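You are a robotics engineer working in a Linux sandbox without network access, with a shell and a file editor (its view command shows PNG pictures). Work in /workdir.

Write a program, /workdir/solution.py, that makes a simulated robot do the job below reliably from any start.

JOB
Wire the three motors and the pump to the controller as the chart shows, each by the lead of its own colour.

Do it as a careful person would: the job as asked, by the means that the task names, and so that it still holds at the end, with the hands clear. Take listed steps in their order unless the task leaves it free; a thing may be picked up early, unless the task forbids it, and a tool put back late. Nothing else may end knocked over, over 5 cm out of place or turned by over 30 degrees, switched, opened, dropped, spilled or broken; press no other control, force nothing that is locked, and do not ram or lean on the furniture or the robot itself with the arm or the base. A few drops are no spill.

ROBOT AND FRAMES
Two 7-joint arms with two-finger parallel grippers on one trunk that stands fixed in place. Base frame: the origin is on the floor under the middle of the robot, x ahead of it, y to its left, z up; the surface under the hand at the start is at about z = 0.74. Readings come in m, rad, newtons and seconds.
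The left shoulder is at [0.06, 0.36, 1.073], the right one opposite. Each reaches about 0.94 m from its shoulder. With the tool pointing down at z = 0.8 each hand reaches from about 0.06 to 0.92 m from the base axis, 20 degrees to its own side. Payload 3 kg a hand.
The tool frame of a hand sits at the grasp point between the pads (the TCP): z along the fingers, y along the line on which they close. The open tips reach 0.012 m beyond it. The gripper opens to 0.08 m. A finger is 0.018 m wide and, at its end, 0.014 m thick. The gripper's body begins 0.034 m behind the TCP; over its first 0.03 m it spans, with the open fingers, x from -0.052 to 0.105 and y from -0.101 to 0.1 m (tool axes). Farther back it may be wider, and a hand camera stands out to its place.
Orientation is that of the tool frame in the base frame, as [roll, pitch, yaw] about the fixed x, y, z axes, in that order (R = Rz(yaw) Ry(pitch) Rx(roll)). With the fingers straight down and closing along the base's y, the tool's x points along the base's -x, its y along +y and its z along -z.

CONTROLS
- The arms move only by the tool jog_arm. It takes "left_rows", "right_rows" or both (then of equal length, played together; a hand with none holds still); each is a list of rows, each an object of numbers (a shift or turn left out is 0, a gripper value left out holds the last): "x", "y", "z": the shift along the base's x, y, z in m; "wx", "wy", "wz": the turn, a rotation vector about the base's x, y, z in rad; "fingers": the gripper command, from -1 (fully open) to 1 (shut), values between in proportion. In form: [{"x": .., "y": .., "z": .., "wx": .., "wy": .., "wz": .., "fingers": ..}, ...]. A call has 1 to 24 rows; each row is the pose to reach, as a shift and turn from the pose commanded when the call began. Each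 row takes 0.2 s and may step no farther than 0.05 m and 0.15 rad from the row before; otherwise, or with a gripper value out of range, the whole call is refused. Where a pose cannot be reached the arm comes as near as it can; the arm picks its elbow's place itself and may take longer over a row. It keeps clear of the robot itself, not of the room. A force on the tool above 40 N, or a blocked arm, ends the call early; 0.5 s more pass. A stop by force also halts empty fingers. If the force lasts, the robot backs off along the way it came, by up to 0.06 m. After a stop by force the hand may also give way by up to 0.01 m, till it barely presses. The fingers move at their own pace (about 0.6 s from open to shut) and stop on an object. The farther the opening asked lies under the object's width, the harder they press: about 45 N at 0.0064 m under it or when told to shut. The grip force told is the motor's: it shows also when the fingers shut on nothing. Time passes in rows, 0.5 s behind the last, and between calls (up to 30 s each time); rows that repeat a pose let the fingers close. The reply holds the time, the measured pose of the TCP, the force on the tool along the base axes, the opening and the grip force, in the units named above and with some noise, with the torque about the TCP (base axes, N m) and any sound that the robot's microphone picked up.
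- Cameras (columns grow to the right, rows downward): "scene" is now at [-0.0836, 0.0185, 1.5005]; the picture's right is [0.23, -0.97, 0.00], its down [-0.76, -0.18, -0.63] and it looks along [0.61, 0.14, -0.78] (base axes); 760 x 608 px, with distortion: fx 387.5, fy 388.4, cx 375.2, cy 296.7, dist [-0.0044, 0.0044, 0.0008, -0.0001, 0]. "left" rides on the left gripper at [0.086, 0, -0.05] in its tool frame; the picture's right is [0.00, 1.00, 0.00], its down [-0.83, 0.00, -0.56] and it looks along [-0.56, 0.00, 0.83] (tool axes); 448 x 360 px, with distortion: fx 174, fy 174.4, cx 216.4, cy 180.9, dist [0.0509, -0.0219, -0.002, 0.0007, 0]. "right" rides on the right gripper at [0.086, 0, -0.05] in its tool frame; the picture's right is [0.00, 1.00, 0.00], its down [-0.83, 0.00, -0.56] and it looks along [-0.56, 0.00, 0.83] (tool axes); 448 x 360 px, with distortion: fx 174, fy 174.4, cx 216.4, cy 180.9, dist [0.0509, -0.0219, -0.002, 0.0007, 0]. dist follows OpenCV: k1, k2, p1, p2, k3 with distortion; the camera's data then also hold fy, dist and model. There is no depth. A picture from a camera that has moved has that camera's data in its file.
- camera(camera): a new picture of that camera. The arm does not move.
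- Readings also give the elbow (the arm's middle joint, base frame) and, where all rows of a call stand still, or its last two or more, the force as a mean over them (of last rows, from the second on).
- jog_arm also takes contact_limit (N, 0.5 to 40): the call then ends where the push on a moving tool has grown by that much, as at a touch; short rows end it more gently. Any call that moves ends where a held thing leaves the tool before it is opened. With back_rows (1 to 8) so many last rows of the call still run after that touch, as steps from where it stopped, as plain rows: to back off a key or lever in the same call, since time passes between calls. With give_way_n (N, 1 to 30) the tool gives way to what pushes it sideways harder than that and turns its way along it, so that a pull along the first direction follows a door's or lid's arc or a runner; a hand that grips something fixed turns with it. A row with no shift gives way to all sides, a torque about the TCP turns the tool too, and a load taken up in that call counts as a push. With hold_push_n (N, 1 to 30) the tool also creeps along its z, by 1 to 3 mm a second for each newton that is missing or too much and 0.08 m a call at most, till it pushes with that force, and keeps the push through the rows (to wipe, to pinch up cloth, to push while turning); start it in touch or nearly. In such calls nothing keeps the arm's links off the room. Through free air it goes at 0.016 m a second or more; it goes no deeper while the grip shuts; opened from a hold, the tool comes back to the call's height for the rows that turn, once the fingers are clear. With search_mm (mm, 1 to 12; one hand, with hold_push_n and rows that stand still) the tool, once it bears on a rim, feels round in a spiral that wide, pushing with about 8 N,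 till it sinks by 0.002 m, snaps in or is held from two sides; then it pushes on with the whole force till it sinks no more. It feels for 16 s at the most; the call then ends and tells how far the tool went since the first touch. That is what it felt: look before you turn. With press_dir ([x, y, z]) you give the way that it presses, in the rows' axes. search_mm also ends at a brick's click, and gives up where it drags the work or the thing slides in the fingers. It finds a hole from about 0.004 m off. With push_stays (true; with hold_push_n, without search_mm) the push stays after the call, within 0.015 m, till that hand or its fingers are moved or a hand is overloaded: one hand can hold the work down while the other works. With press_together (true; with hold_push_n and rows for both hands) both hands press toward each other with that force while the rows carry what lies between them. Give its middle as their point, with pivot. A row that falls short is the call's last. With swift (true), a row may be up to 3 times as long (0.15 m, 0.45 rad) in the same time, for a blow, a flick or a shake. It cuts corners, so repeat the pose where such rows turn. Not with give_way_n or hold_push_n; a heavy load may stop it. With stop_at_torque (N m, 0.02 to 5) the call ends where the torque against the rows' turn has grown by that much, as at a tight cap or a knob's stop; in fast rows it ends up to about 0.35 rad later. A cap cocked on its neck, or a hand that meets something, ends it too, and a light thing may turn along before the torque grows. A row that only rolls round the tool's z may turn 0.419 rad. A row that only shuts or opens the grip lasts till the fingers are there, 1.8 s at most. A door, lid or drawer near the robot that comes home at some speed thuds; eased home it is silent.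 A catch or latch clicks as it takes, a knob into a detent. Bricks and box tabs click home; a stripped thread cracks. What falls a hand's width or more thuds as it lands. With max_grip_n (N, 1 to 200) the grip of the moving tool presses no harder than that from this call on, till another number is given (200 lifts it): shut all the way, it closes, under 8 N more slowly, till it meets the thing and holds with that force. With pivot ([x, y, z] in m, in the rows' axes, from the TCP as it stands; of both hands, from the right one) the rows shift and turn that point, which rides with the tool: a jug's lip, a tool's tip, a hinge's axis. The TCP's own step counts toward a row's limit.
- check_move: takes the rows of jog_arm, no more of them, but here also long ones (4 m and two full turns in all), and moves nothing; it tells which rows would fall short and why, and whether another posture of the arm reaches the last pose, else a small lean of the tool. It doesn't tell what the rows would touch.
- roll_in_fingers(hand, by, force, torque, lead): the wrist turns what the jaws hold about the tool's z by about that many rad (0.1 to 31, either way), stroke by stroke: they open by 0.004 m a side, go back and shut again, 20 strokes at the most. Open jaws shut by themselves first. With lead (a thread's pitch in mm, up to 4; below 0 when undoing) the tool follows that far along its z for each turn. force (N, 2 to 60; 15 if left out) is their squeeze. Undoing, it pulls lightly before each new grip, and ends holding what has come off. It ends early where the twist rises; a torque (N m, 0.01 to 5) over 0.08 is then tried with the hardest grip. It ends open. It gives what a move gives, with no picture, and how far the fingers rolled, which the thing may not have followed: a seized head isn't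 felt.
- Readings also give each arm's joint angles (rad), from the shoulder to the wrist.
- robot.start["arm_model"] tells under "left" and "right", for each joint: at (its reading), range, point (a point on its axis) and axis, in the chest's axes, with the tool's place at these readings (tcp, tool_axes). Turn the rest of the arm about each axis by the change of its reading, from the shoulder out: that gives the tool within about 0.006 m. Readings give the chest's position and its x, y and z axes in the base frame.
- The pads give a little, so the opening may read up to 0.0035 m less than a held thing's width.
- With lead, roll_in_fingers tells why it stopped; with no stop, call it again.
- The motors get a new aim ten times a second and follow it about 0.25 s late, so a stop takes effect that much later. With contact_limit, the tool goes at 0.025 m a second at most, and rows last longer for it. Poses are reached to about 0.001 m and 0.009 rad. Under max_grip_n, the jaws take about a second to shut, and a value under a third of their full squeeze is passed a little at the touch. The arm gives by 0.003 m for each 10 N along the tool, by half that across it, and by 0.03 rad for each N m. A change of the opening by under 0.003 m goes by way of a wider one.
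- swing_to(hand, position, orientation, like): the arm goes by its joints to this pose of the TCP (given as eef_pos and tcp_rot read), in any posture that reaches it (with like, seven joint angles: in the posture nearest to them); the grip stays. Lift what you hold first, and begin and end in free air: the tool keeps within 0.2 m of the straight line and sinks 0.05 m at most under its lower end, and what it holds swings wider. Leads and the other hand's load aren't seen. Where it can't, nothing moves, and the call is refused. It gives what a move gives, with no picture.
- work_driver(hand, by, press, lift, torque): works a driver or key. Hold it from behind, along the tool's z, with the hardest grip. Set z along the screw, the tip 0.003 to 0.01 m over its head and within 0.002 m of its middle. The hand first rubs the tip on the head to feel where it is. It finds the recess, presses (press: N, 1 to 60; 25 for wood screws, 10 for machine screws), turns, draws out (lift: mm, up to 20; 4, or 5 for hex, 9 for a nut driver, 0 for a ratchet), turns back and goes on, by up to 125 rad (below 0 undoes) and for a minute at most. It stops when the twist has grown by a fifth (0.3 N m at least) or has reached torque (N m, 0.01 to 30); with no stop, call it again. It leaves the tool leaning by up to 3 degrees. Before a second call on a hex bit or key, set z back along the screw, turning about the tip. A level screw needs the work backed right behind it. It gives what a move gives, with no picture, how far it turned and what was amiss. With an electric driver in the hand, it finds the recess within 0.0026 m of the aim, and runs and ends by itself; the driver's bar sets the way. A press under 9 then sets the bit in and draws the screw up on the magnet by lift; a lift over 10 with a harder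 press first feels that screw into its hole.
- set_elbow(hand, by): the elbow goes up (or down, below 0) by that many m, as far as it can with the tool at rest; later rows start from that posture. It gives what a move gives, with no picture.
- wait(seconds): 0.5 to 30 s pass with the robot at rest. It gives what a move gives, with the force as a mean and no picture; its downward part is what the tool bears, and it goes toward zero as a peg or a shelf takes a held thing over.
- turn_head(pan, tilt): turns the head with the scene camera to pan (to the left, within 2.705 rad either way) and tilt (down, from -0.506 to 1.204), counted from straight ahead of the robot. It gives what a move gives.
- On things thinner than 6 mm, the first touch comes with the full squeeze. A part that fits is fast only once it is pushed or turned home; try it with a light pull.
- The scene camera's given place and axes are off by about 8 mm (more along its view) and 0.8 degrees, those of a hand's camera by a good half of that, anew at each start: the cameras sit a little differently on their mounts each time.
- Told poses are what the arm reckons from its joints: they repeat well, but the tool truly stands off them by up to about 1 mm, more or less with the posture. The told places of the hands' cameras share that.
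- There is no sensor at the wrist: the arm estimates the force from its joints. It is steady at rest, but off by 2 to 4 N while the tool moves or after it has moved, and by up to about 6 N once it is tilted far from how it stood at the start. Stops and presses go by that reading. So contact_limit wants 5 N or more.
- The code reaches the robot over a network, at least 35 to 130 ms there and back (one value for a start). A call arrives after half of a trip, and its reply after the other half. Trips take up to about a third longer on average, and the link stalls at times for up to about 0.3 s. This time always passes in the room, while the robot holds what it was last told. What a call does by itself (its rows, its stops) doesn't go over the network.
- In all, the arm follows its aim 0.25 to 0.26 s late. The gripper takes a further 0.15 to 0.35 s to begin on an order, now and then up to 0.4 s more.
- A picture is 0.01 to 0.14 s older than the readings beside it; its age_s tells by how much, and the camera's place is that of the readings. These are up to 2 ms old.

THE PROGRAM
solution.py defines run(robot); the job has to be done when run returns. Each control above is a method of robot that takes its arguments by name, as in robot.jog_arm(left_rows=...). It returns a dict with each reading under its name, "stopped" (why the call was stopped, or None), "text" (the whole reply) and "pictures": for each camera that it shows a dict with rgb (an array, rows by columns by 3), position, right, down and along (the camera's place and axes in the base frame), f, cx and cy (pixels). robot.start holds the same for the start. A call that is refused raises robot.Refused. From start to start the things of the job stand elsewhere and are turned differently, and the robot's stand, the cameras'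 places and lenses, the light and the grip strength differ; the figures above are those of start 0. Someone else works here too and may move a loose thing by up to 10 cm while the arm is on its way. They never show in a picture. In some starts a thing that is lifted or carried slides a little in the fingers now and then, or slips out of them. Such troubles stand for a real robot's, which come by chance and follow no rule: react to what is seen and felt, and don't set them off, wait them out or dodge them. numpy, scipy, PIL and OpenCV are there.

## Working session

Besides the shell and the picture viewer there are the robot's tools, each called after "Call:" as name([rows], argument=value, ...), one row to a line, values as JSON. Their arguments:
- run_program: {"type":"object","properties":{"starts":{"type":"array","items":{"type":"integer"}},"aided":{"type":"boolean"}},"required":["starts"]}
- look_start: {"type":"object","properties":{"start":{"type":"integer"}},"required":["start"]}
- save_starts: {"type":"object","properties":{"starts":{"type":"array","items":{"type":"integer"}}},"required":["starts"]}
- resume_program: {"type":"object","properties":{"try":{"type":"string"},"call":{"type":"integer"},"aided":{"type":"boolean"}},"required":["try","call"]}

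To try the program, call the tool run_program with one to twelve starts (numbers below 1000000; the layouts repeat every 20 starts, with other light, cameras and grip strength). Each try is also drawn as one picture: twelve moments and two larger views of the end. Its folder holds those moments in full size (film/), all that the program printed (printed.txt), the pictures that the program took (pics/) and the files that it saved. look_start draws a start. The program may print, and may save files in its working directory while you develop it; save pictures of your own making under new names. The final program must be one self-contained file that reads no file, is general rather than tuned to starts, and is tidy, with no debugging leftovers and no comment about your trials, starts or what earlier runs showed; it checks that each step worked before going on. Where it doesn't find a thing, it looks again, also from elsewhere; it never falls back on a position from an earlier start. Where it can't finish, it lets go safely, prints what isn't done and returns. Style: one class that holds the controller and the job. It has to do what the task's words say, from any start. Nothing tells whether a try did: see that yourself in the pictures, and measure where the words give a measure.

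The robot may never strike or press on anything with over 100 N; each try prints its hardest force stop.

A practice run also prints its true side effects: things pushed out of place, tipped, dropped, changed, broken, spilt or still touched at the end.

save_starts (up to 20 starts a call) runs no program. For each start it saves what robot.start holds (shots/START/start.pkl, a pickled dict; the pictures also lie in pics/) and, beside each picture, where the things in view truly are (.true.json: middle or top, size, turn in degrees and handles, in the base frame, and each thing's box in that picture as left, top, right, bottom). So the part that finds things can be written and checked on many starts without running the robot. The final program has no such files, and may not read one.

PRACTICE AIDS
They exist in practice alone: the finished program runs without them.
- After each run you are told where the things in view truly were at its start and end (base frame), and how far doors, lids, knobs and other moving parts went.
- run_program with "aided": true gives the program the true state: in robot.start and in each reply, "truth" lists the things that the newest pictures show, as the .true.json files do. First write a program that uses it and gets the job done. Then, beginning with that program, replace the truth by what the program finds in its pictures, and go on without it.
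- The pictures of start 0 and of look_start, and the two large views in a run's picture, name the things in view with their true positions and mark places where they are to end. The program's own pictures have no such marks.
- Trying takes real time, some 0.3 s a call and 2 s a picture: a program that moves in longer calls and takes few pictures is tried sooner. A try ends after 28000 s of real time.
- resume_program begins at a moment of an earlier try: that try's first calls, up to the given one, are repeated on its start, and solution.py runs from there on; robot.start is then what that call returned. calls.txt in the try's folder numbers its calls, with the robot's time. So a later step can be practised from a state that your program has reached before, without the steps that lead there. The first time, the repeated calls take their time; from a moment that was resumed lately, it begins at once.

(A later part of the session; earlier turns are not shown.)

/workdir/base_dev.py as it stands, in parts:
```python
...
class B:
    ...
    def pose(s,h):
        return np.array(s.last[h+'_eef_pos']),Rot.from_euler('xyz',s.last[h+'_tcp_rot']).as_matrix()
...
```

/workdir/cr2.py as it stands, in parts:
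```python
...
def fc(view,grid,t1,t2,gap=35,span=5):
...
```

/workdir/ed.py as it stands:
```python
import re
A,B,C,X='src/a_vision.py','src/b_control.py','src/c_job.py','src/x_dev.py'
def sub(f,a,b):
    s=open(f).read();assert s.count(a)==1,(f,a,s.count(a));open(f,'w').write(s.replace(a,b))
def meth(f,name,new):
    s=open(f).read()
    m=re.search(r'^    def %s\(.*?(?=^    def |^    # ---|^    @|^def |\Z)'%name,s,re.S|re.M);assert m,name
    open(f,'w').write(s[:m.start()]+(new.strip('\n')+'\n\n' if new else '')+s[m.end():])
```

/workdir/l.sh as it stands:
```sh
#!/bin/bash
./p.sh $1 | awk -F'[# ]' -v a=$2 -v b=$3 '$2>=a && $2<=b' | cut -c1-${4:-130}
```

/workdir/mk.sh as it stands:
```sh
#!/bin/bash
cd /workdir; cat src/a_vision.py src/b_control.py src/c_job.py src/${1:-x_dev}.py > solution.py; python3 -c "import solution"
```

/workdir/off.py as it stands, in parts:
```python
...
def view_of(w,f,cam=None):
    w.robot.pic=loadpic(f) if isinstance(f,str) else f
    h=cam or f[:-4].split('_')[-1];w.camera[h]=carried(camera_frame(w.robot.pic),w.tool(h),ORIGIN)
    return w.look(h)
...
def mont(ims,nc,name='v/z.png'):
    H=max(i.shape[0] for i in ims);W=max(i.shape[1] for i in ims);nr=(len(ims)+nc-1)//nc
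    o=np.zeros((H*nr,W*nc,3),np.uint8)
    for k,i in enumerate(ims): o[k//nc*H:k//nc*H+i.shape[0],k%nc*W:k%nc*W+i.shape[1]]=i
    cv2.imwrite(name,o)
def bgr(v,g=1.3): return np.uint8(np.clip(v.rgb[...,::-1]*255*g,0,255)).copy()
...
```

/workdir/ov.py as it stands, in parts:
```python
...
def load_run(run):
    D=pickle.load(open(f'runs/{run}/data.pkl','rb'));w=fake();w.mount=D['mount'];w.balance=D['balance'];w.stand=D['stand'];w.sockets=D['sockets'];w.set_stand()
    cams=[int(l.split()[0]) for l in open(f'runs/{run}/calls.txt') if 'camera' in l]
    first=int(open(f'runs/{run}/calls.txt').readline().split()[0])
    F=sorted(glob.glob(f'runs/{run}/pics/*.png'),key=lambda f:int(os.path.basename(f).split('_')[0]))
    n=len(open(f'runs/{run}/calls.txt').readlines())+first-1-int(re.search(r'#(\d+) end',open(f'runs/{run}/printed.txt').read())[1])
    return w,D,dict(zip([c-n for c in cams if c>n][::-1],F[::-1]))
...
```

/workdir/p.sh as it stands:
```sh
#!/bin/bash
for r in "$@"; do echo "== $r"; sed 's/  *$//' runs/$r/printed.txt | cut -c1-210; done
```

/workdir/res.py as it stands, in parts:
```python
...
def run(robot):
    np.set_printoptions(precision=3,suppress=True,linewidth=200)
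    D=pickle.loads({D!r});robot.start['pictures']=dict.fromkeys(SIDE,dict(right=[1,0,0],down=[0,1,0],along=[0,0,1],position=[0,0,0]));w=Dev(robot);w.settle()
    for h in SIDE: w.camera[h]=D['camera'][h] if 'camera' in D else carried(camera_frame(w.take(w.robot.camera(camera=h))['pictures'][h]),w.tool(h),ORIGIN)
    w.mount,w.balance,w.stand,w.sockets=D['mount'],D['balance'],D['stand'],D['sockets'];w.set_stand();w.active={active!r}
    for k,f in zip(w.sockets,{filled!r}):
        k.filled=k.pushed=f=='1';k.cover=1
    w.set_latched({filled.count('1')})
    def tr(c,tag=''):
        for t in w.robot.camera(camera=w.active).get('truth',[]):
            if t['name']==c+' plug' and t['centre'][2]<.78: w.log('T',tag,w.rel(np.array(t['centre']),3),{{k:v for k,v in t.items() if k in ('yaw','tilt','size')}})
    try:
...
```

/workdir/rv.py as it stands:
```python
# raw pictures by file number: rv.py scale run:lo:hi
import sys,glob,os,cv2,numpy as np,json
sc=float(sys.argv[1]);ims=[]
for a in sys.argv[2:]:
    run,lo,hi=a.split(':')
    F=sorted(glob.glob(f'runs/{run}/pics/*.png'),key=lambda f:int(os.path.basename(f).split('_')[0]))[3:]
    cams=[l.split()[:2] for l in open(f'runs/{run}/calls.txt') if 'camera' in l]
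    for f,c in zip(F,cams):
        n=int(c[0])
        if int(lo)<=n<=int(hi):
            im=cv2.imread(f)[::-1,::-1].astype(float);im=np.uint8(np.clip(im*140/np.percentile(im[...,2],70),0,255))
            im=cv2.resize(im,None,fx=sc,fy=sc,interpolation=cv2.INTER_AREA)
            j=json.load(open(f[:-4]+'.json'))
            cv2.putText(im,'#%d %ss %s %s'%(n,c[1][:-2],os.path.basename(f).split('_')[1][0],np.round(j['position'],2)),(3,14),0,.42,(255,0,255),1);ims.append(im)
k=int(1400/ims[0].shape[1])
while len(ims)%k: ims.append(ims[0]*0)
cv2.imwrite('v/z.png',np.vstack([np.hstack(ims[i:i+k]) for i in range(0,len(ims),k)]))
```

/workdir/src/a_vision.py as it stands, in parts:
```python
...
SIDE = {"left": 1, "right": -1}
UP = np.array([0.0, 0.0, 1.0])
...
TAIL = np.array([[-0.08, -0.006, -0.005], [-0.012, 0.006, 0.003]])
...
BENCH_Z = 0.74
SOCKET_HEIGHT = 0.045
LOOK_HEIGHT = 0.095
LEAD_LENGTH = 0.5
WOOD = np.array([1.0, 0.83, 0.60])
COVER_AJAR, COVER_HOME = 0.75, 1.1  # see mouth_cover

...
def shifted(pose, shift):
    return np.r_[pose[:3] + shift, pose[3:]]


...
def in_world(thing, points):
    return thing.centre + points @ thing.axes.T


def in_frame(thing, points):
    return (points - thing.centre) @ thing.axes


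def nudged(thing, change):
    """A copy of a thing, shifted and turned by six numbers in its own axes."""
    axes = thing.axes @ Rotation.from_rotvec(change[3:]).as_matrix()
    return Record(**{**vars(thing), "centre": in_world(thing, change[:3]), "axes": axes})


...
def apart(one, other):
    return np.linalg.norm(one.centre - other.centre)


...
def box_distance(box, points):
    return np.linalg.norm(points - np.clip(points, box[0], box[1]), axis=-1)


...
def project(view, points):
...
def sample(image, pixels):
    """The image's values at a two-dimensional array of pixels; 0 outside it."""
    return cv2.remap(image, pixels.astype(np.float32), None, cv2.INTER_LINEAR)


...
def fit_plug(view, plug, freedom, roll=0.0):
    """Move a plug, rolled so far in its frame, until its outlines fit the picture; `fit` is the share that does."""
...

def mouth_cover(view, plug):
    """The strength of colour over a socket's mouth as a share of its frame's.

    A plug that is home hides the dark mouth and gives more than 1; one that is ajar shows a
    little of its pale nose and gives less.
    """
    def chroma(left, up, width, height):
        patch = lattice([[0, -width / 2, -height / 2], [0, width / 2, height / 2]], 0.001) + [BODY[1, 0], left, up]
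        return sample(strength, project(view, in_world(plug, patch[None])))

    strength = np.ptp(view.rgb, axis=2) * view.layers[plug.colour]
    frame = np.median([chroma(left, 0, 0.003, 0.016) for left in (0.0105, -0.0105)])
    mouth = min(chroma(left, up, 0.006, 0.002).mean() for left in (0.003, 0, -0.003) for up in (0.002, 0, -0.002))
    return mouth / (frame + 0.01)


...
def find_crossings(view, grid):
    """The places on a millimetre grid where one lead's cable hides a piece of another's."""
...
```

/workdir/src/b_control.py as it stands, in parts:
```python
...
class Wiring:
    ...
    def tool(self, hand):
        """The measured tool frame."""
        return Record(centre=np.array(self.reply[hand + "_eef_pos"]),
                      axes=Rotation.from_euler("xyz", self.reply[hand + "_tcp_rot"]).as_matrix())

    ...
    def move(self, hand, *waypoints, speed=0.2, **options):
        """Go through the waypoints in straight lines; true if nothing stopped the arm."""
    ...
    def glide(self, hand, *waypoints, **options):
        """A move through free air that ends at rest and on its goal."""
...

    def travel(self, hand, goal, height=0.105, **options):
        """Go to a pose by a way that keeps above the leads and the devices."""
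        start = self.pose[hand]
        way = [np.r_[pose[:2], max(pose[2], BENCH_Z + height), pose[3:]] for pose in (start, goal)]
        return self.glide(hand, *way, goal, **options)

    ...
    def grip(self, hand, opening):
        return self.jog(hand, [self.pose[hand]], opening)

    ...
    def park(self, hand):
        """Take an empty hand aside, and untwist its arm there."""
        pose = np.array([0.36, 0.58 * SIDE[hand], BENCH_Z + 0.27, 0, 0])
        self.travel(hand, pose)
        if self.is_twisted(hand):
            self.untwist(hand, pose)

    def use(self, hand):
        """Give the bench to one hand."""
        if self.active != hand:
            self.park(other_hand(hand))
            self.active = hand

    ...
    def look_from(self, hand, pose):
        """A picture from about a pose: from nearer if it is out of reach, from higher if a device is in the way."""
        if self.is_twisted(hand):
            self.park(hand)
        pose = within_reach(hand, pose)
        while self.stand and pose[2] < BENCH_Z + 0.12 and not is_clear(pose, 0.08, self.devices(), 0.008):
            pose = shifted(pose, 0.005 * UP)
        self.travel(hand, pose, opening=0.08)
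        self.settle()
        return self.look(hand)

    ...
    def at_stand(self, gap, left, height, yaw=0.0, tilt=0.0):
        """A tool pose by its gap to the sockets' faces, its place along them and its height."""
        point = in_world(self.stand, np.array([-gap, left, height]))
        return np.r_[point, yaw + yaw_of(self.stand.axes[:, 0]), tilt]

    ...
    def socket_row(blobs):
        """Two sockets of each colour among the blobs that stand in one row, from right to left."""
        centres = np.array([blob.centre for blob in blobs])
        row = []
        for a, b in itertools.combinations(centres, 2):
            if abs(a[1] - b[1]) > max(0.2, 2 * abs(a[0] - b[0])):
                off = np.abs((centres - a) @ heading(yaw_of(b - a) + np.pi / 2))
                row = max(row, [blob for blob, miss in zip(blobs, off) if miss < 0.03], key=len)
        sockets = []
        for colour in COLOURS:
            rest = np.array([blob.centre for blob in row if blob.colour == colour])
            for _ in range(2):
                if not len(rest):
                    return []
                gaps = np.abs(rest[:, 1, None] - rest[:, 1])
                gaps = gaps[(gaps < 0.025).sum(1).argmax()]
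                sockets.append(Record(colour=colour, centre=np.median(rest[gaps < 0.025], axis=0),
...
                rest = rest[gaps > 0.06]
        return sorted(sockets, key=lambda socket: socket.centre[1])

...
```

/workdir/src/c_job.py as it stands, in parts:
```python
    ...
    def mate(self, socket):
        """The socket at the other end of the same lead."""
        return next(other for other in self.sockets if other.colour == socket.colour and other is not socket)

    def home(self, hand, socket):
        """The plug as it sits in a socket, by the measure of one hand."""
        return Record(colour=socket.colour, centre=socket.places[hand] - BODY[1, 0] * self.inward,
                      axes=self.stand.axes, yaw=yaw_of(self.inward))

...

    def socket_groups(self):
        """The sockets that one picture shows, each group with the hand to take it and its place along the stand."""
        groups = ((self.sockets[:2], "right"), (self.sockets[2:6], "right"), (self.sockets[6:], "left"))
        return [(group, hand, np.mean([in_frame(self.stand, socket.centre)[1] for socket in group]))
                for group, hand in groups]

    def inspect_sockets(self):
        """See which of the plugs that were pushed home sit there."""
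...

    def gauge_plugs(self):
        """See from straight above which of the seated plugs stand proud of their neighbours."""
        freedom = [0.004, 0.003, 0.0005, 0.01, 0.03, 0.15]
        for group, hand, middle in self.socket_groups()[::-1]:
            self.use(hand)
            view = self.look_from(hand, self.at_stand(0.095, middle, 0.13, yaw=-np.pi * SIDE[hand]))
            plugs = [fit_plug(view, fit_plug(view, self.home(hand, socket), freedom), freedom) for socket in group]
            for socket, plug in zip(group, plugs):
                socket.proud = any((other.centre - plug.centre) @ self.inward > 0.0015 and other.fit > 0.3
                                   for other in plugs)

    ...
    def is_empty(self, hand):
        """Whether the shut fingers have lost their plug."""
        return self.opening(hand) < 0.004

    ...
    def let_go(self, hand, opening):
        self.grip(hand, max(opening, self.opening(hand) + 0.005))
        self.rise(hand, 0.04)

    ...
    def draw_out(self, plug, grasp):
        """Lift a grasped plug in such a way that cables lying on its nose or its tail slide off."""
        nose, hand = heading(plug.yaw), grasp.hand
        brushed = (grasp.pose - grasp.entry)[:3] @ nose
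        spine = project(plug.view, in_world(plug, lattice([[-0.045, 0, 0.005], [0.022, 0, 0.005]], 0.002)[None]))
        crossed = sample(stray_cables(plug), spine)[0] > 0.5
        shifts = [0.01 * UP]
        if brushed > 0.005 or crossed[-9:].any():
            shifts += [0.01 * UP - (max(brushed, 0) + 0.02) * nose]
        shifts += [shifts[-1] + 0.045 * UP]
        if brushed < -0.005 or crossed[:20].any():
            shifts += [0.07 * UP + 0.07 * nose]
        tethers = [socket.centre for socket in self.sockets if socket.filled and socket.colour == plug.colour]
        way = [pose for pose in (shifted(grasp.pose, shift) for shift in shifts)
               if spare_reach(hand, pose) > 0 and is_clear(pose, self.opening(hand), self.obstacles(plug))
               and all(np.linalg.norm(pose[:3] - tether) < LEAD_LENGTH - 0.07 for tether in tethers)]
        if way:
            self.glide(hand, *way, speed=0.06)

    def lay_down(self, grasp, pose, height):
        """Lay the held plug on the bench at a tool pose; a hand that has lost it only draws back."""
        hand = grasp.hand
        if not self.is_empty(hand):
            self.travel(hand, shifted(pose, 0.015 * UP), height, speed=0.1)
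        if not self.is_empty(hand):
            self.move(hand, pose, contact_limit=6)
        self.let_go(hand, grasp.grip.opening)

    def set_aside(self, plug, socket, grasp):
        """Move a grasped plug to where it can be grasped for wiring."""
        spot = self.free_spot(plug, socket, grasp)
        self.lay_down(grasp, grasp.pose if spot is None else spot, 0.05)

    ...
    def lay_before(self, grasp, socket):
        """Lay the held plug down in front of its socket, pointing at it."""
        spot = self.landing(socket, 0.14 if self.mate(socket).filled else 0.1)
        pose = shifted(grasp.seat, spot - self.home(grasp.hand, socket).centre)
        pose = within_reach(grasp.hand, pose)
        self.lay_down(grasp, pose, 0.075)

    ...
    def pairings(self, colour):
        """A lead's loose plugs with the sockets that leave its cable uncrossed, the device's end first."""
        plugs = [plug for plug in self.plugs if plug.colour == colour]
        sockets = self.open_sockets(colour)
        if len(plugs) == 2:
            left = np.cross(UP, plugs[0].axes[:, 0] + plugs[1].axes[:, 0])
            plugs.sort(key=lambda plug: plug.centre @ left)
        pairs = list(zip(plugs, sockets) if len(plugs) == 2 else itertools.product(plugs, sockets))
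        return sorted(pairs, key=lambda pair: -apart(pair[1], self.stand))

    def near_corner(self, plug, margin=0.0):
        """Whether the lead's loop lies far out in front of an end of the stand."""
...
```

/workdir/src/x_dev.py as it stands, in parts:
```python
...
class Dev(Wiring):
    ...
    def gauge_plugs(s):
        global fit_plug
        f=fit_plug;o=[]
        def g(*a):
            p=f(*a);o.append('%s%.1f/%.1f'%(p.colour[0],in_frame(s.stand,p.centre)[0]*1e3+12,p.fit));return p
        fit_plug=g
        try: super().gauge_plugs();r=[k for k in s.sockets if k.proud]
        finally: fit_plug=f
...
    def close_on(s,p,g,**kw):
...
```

```bash
cd /workdir && ./l.sh 071_start331 60 400 | grep -v SWING | cut -c1-120; python3 rv.py .6 071_start331:60:135 071_start331:195:228 071_start331:372:402
```

```text
#73 S b(123,-109)60 b(83,-128)66 g(129,-42)84 g(85,-45)84 r(219,14)-86 r(175,18)-86 y(105,105)-66 y(66,123)-64
#81  grasp g L t-90 ti0.00 fl11 op38 c2.0 (84,-45) 22.8
#83  lay (190,-65)
#94 S b(123,-110)60 b(83,-128)58 g(190,-66)116 g(128,-42)86 r(219,14)-86 r(175,18)-86 y(105,105)-64 y(66,123)-62
#106  grasp g R t0 ti0.18 c0.0 (129,-47) 17.3
#114   push [1.3 -0.5 -0.3] f0.79[1.2 0.1 -0.5 0] q -0.5 0.8
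#119 S b(123,-108)64 b(83,-126)62 g(190,-161)98 r(220,15)-88 r(176,19)-84 y(106,106)-64 y(67,125)-62
#127  grasp g R t0 ti0.18 c0.1 (190,-167) 17.2
#136   push [0.6 0.1 -0.1] f0.65[0.6 0.1 -1.0 0] q -0.7 0.7
#143 S b(124,-108)66 b(83,-126)66 r(220,14)-86 r(176,19)-88 y(68,125)-64 y(107,106)-64
#152  grasp r L t0 ti0.18 c0.0 (176,22) 17.2
#160   push [2.0 0.7 -0.7] f0.64[-1.4 -0.0 0.2 -0] q -2.4 -1.1
#168 S b(123,-109)66 b(82,-128)62 r(219,18)-78 y(105,105)-64 y(66,123)-64
#175  grasp r L t0 ti0.18 c0.0 (221,23) 17.3
#187   push [1.2 0.1 0.2] f0.79[-0.0 0.1 0.5 0] q 2.1 1.3
#195 S b(123,-109)66 b(82,-128)62 y(105,105)-64 y(66,123)-64
#207  grasp b L t0 s-0.30 ti0.18 fl5 c4.7 (124,-114) 17.2
#209   UNSOUND f0.55 SNAG[3.3 0.2 -1.1 -2] (124,-114,73)
#209  lay (164,-99)
#214    ~ None ['heard: pop'] (219,470,270)
#220 S b(117,-96)70 b(160,-92)68 y(105,105)-64 y(66,123)-62
#228    ~ touch  (162,-95,27)
#232  grasp b L t0 ti0.05 fl5 op24 c3.1 (163,-95) FAILED -1.0
#259 I g0.00 . . g1.34 r1.20 . . r1.21 latched 3
#269  grasp g R t0 ti0.18 c0.0 (18,-289) FAILED 0.0
#275 S b(161,-91)68 b(118,-96)68 g(144,-114)-94 y(67,124)-64 y(107,106)-64
#283  grasp g R t90 s-0.18 ti-0.55 fl10 op38 c4.1 (144,-114) 22.7
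#284  lay (230,-94)
#291 S b(162,-91)62 b(117,-96)72 g(231,-92)-124 y(68,124)-64 y(107,106)-64
#298  grasp g R t180 ti-0.30 c0.8 (229,-88) 17.3
#306   push [0.9 -1.0 -0.4] f0.88[-0.2 -0.0 -1.9 -6] q 0.1 -0.4
#314 S b(117,-96)72 b(162,-117)48 y(106,106)-64 y(67,125)-64
#324  grasp b L t0 ti0.05 fl5 c3.9 e-20 (165,-121) 17.3
#326   UNSOUND f0.77[9.8 -0.4 -0.6 -1] (191,-151,72)
#326  lay (218,-83)
#336 S b(212,-71)70 b(103,-101)64 y(105,104)-64 y(66,123)-62
#345  grasp b L t0 ti0.18 c0.0 (214,-76) 17.3
#349  layout (150,-34)
#364   push [1.8 0.3 -0.5] f0.65[2.9 -0.1 -0.0 -1] q 2.5 1.0
#372 S b(133,-88)8 y(105,104)-64 y(65,123)-64
#381  grasp b L t0 ti0.05 fl5 c2.7 (136,-87) 19.8
#383   UNSOUND f0.77 SNAG[-0.8 0.1 3.4 0] (136,-87,72)
#383  lay (153,-37)
#391    ~ None ['heard: pop'] (219,470,270)
#396 S b(137,-134)-56 y(66,123)-62 y(105,105)-64
```

View /workdir/v/z.png

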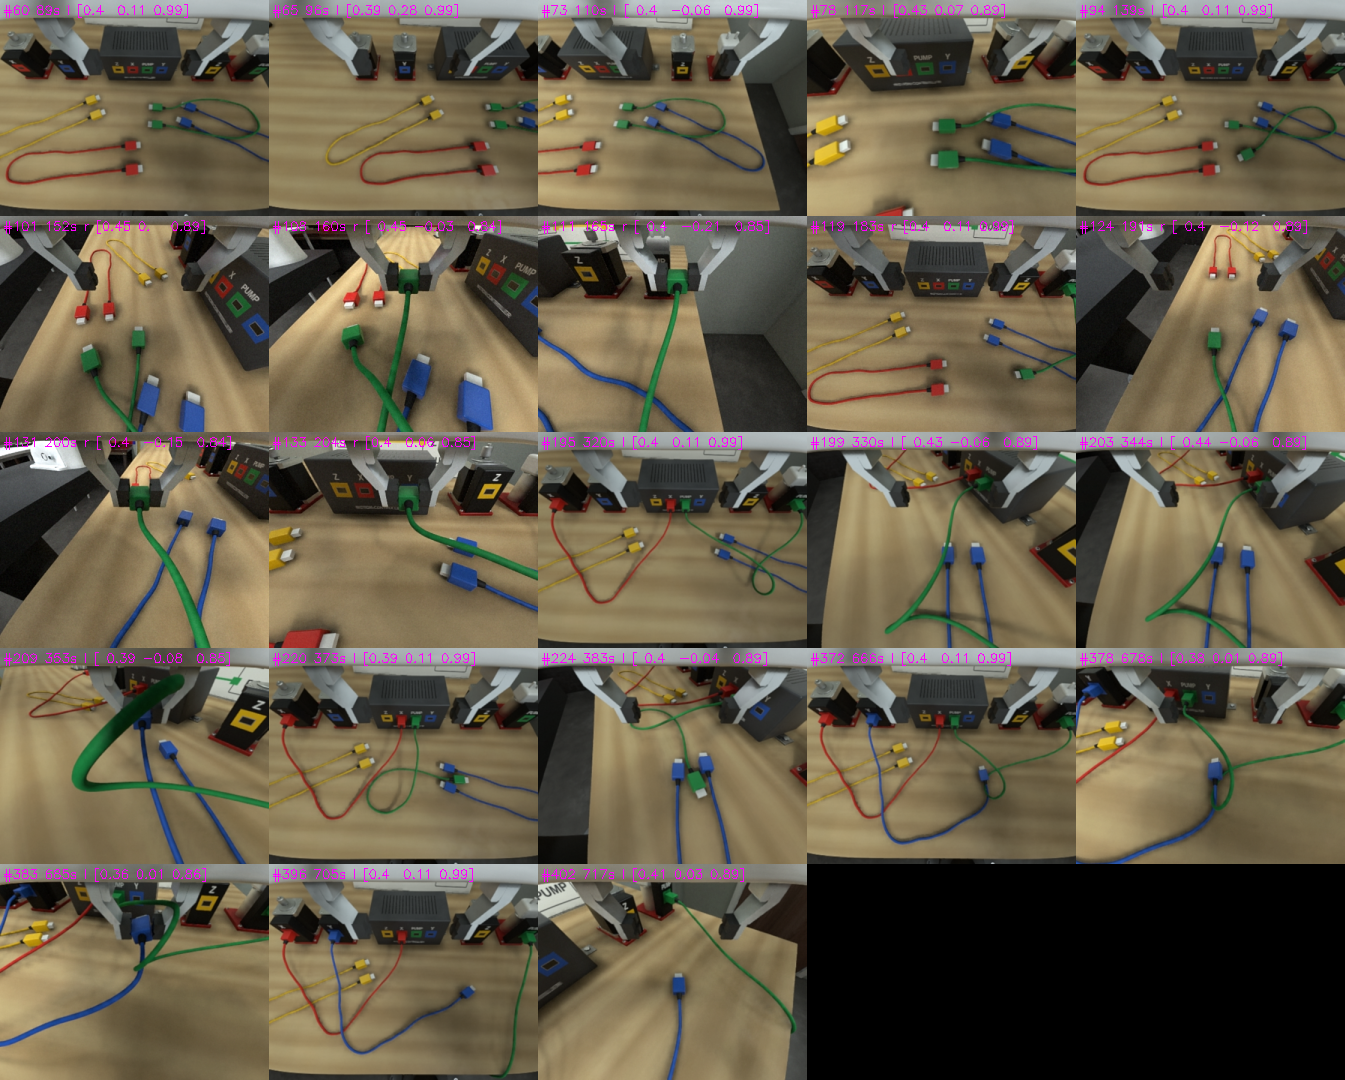

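```bash
cd /workdir && python3 - <<'E'
from ov import *
from cr2 import fc
ims=[]
for run in sorted(glob.glob('runs/071_*')):
    run=run[5:];T=open(f'runs/{run}/printed.txt').read()
    w,D,F=load_run(run)
    for x in re.findall(r'#(\d+)  NOLIFT',T)[:1]:
        m=max(m for m in D['marks'] if m<int(x));n=min(k for k in F if k>m);v=view_of(w,F[n]);print(run,n,fc(v,w.grid,.4,.45),'|',fc(v,w.grid,.17,.12))
        res=.0015;G=in_world(w.stand,np.stack(np.meshgrid(np.arange(.05,-.28,-res),np.arange(.33,-.35,-res),[.004],indexing='ij'),-1)[:,:,0])
        im=sample(bgr(v,.62/np.median(v.rgb[...,0])),project(v,G));cv2.putText(im,run[9:]+' #'+str(n),(3,210),0,.45,(255,0,255),1)
        for c in find_crossings(v,w.grid):
            p=in_frame(w.stand,c.centre);cv2.putText(im,c.upper[0]+c.lower[0],(int((.33-p[1])/res)+5,int((.05-p[0])/res)),0,.35,(0,0,0),1)
        ims.append(im)
mont(ims,3)
E
```

```text
071_start270 333 bg ry yg | bg gb gb ry yb yg
071_start290 406 bg gb ry yb yg | bg gb gb ry yb yg
071_start291 307 bg by by ry ry yr | bg br by by ry ry yr yr
071_start294 233 bg ry yb yg | bg bg gb ry yb yg yg
071_start295 308 bg gb ry yb yg | bg gb gb ry yb yg
071_start311 310 bg by by ry ry yr | bg br by by ry ry yr
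071_start331 571 br by by gb ry ry yr | br by by gb ry ry yr
```

View /workdir/v/z.png

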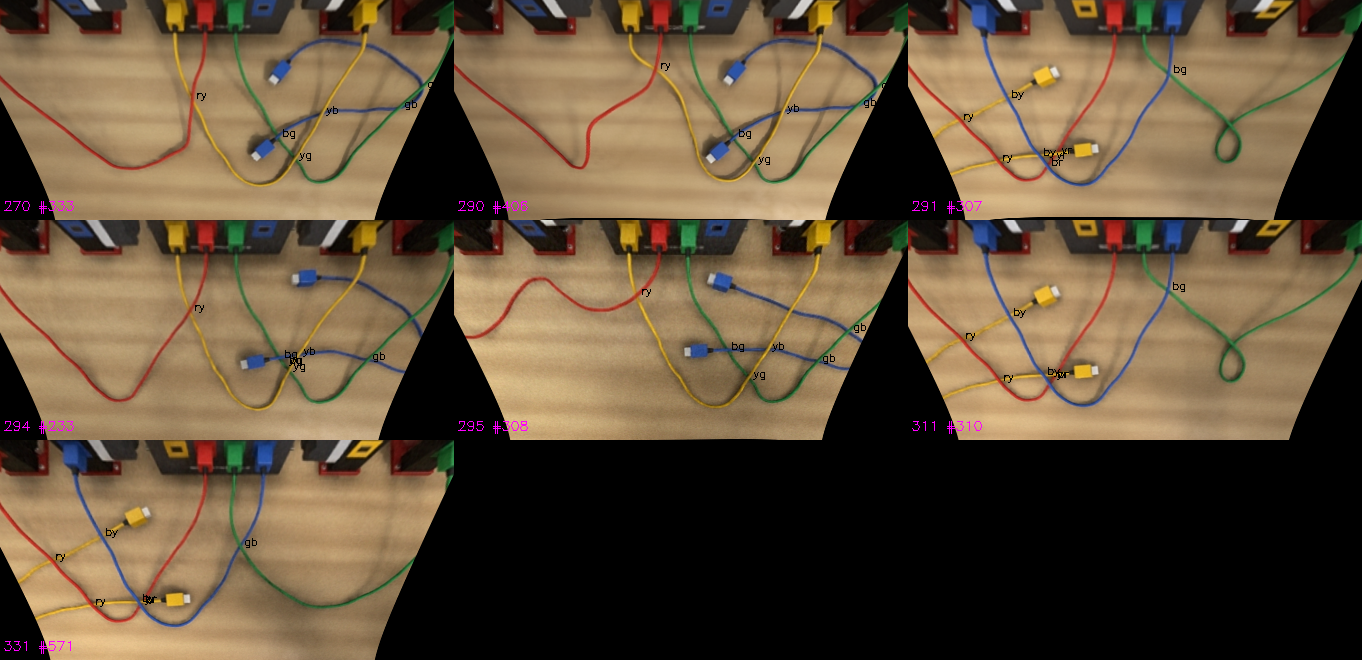

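```bash
cd /workdir && cp -r src src_071 && python3 - <<'E'
from ed import *
meth(C,'socket_groups','''    def socket_groups(self):
        """The sockets that one picture shows, each group with the hand to take it and its place along the stand."""
        nearer = "left" if self.stand.centre[1] > 0 else "right"
        groups = ((self.sockets[:2], "right"), (self.sockets[2:6], nearer), (self.sockets[6:], "left"))
        return [(group, hand, np.mean([in_frame(self.stand, socket.centre)[1] for socket in group]))
                for group, hand in groups]
''')
meth(C,'gauge_plugs','''    def gauge_plugs(self):
        """See from straight above which of the seated plugs stand proud of their neighbours."""
        for group, hand, middle in self.socket_groups()[::-1]:
            self.use(hand)
            view = self.look_from(hand, self.at_stand(0.095, middle, 0.13, yaw=-np.pi * SIDE[hand]))
            plugs = [fit_seated_plug(view, self.home(hand, socket)) for socket in group]
            for socket, plug in zip(group, plugs):
                socket.proud = any((other.centre - plug.centre) @ self.inward > 0.0015 and other.fit > 0.35
                                   for other in plugs)
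''')
sub(A,'''def mouth_cover(''','''def fit_seated_plug(view, home):
    """The plug that a picture from above shows in a socket, be it home or a little way out."""
    starts = (nudged(home, np.r_[depth, np.zeros(5)]) for depth in (0.002, 0, -0.002, -0.004, -0.006))
    fits = (fit_plug(view, start, [0.002, 0.003, 0.0005, 0.01, 0.03, 0.15]) for start in starts)
    return max(fits, key=attrgetter("fit"))


def mouth_cover(''')
sub(X,"global fit_plug\n        f=fit_plug;","global fit_seated_plug\n        f=fit_seated_plug;");sub(X,"fit_plug=g","fit_seated_plug=g");sub(X,"finally: fit_plug=f","finally: fit_seated_plug=f");sub(X,"*o[1::2]","*o")
# straight up first
sub(B,'''        self.travel(hand, pose)
        if self.is_twisted''','''        self.travel(hand, pose, CLEAR_HEIGHT)
        if self.is_twisted''')
sub(B,'''        self.travel(hand, pose, opening=0.08)''','''        self.travel(hand, pose, np.clip(pose[2] - BENCH_Z, TRAVEL_HEIGHT, CLEAR_HEIGHT), opening=0.08)''')
sub(B,"height=0.105, **options","height=TRAVEL_HEIGHT, **options")
sub(A,'''LOOK_HEIGHT = 0.095
''','''LOOK_HEIGHT = 0.095
TRAVEL_HEIGHT = 0.105
CLEAR_HEIGHT = 0.18  # above any loop that a cable can stand up in
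''')
# memory of the socket that a laid plug is meant for
sub(B,'''                                      places={}, pushed=False''','''                                      places={}, laid=None, pushed=False''')
meth(C,'lay_down','''    def lay_down(self, grasp, pose, height, socket):
        """Lay the held plug on the bench at a tool pose, for a socket; a hand that has lost it only draws back."""
        hand = grasp.hand
        if not self.is_empty(hand):
            self.travel(hand, shifted(pose, 0.015 * UP), height, speed=0.1)
        if not self.is_empty(hand):
            self.move(hand, pose, contact_limit=6)
            socket.laid, self.mate(socket).laid = self.tool(hand), None
        self.let_go(hand, grasp.grip.opening)
''')
sub(C,"else spot, 0.05)","else spot, 0.05, socket)");sub(C,"self.lay_down(grasp, pose, 0.075)","self.lay_down(grasp, pose, 0.075, socket)")
sub(C,'''            plugs.sort(key=lambda plug: plug.centre @ left)
''','''            plugs.sort(key=lambda plug: plug.centre @ left)
            if any(socket.laid and apart(socket.laid, other) < min(apart(socket.laid, plug), 0.03)
                   for socket, plug, other in zip(sockets, plugs, plugs[::-1])):
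                plugs.reverse()
''')
sub(C,'''        """A lead's loose plugs with the sockets that leave its cable uncrossed, the device's end first."""''','''        """A lead's loose plugs with the sockets that leave its cable untwisted, the device's end first.

        A plug that was laid down for a socket stays meant for it.
        """''')
sub(C,'''            self.glide(hand, *way, speed=0.06)
''','''            self.glide(hand, *way, speed=0.06)
        self.crossings = [crossing for crossing in self.crossings if crossing.upper != plug.colour
                          or box_distance(TAIL, in_frame(plug, crossing.centre)) > 0.02]
''')
s=open('res.py').read().replace("k.cover=1","k.cover=1;k.proud=False;k.laid=None");open('res.py','w').write(s)
E
./mk.sh x_dev; python3 - <<'E'
from ov import *
for run,ns in (('070_start271',(400,)),('066_start268',(14,)),('071_start315',range(505,526)),('071_start311',range(402,422))):
  w,D,F=load_run(run)
  for n in ns:
   if n in F:
    v=view_of(w,F[n]);h=F[n][:-4].split('_')[-1];t=time.time()
    print(run,n,*['%s%.1f/%.2f'%(k.colour[0],in_frame(w.stand,p.centre)[0]*1e3+12,p.fit) for k in w.sockets if abs(k.centre[1]-v.centre[1])<.085 for p in [fit_seated_plug(v,w.home(h,k))]],'%.1f s'%(time.time()-t))
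E
```

```text
070_start271 400 b-3.2/0.32 r-1.0/0.63 0.3 s
066_start268 14 b-0.5/0.57 g-3.6/0.53 r-0.3/0.49 y-0.5/0.42 0.8 s
071_start315 510 b0.4/0.44 r0.6/0.60 0.3 s
071_start315 517 b1.9/0.54 g-1.3/0.49 r2.7/0.54 0.6 s
071_start315 525 g1.8/0.58 y1.6/0.58 0.3 s
071_start311 405 b-3.9/0.43 r-2.8/0.61 0.4 s
071_start311 413 b0.1/0.45 g-0.2/0.64 r-0.4/0.43 y-0.8/0.54 0.7 s
071_start311 421 g0.4/0.43 y-1.0/0.56 0.4 s
```

```bash
cd /workdir && ls && cat mk.sh && wc -l solution.py src/*.py && cat q.sh && diff -r src src_071 | head -300
```

```text
base_dev.py
cal.py
cr.py
cr2.py
cr3.py
e.py
e1.py
e2.py
e3.py
e4.py
e5.py
e6.py
e7.py
e8.py
e9.py
ed.py
flt.py
ih.py
l.sh
lib.py
mk.sh
mkdata.py
mont.py
off.py
ov.py
p.sh
pa.py
pics
pv.py
q.sh
res.py
rg.py
rg2.py
runs
rv.py
shots
show.py
solution.py
src
src_012
src_017
src_026
src_031
src_038
src_063
src_065
src_071
st.py
st2.py
start0
sv.py
t1.py
t10.py
t11.py
t12.py
t13.py
t14.py
t15.py
t16.py
t17.py
t18.py
t19.py
t2.py
t20.py
t21.py
t22.py
t3.py
t4.py
t5.py
t6.py
t7.py
t8.py
t9.py
v
#!/bin/bash
cd /workdir; cat src/a_vision.py src/b_control.py src/c_job.py src/${1:-x_dev}.py > solution.py; python3 -c "import solution"
  1671 solution.py
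   484 src/a_vision.py
   387 src/b_control.py
   703 src/c_job.py
    93 src/x_cal.py
    97 src/x_dev.py
   103 src/x_ex2.py
   103 src/x_exp.py
     8 src/x_peek.py
   118 src/x_res.py
    28 src/x_survey.py
    19 src/x_wrist.py
     4 src/z_run.py
  3818 total
#!/bin/bash
# short report: only the unusual lines of each run of a batch
for d in runs/$1_start*; do f=$d/printed.txt; echo "== ${d#runs/} steps $(grep -c ' S ' $f) layouts $(grep -c layout $f) lays $(grep -c ' lay ' $f) $(grep ' end' $f)"; grep -E "FAILED|PROUD|TURN|PULL|NOLIFT|13\.[0-9]$|UNSOUND|AIM|UNPLUG|MISSING|~|Not done|Error|rror" $f | sed 's/  *$//' | cut -c1-150 | head -${2:-12}; done
diff -r src/a_vision.py src_071/a_vision.py
46,47d45
< TRAVEL_HEIGHT = 0.105
< CLEAR_HEIGHT = 0.18  # above any loop that a cable can stand up in
289,295d286
< 
< 
< def fit_seated_plug(view, home):
<     """The plug that a picture from above shows in a socket, be it home or a little way out."""
<     starts = (nudged(home, np.r_[depth, np.zeros(5)]) for depth in (0.002, 0, -0.002, -0.004, -0.006))
<     fits = (fit_plug(view, start, [0.002, 0.003, 0.0005, 0.01, 0.03, 0.15]) for start in starts)
<     return max(fits, key=attrgetter("fit"))
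diff -r src/b_control.py src_071/b_control.py
241c241
<     def travel(self, hand, goal, height=TRAVEL_HEIGHT, **options):
---
>     def travel(self, hand, goal, height=0.105, **options):
270c270
<         self.travel(hand, pose, CLEAR_HEIGHT)
---
>         self.travel(hand, pose)
301c301
<         self.travel(hand, pose, np.clip(pose[2] - BENCH_Z, TRAVEL_HEIGHT, CLEAR_HEIGHT), opening=0.08)
---
>         self.travel(hand, pose, opening=0.08)
341c341
<                                       places={}, laid=None, pushed=False, filled=False, proud=False, cover=0.0))
---
>                                       places={}, pushed=False, filled=False, proud=False, cover=0.0))
diff -r src/c_job.py src_071/c_job.py
18,19c18
<         nearer = "left" if self.stand.centre[1] > 0 else "right"
<         groups = ((self.sockets[:2], "right"), (self.sockets[2:6], nearer), (self.sockets[6:], "left"))
---
>         groups = ((self.sockets[:2], "right"), (self.sockets[2:6], "right"), (self.sockets[6:], "left"))
37a37
>         freedom = [0.004, 0.003, 0.0005, 0.01, 0.03, 0.15]
41c41
<             plugs = [fit_seated_plug(view, self.home(hand, socket)) for socket in group]
---
>             plugs = [fit_plug(view, fit_plug(view, self.home(hand, socket), freedom), freedom) for socket in group]
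43c43
<                 socket.proud = any((other.centre - plug.centre) @ self.inward > 0.0015 and other.fit > 0.35
---
>                 socket.proud = any((other.centre - plug.centre) @ self.inward > 0.0015 and other.fit > 0.3
268,269d267
<         self.crossings = [crossing for crossing in self.crossings if crossing.upper != plug.colour
<                           or box_distance(TAIL, in_frame(plug, crossing.centre)) > 0.02]
271,272c269,270
<     def lay_down(self, grasp, pose, height, socket):
<         """Lay the held plug on the bench at a tool pose, for a socket; a hand that has lost it only draws back."""
---
>     def lay_down(self, grasp, pose, height):
>         """Lay the held plug on the bench at a tool pose; a hand that has lost it only draws back."""
278d275
<             socket.laid, self.mate(socket).laid = self.tool(hand), None
284c281
<         self.lay_down(grasp, grasp.pose if spot is None else spot, 0.05, socket)
---
>         self.lay_down(grasp, grasp.pose if spot is None else spot, 0.05)
430c427
<         self.lay_down(grasp, pose, 0.075, socket)
---
>         self.lay_down(grasp, pose, 0.075)
514,517c511
<         """A lead's loose plugs with the sockets that leave its cable untwisted, the device's end first.
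< 
<         A plug that was laid down for a socket stays meant for it.
<         """
---
>         """A lead's loose plugs with the sockets that leave its cable uncrossed, the device's end first."""
523,525d516
<             if any(socket.laid and apart(socket.laid, other) < min(apart(socket.laid, plug), 0.03)
<                    for socket, plug, other in zip(sockets, plugs, plugs[::-1])):
<                 plugs.reverse()
diff -r src/x_dev.py src_071/x_dev.py
40,41c40,41
<         global fit_seated_plug
<         f=fit_seated_plug;o=[]
---
>         global fit_plug
>         f=fit_plug;o=[]
44c44
<         fit_seated_plug=g
---
>         fit_plug=g
46,47c46,47
<         finally: fit_seated_plug=f
<         s.log('G',*o,'PROUD '+''.join(k.colour[0] for k in r) if r else '');return r
---
>         finally: fit_plug=f
>         s.log('G',*o[1::2],'PROUD '+''.join(k.colour[0] for k in r) if r else '');return r
```

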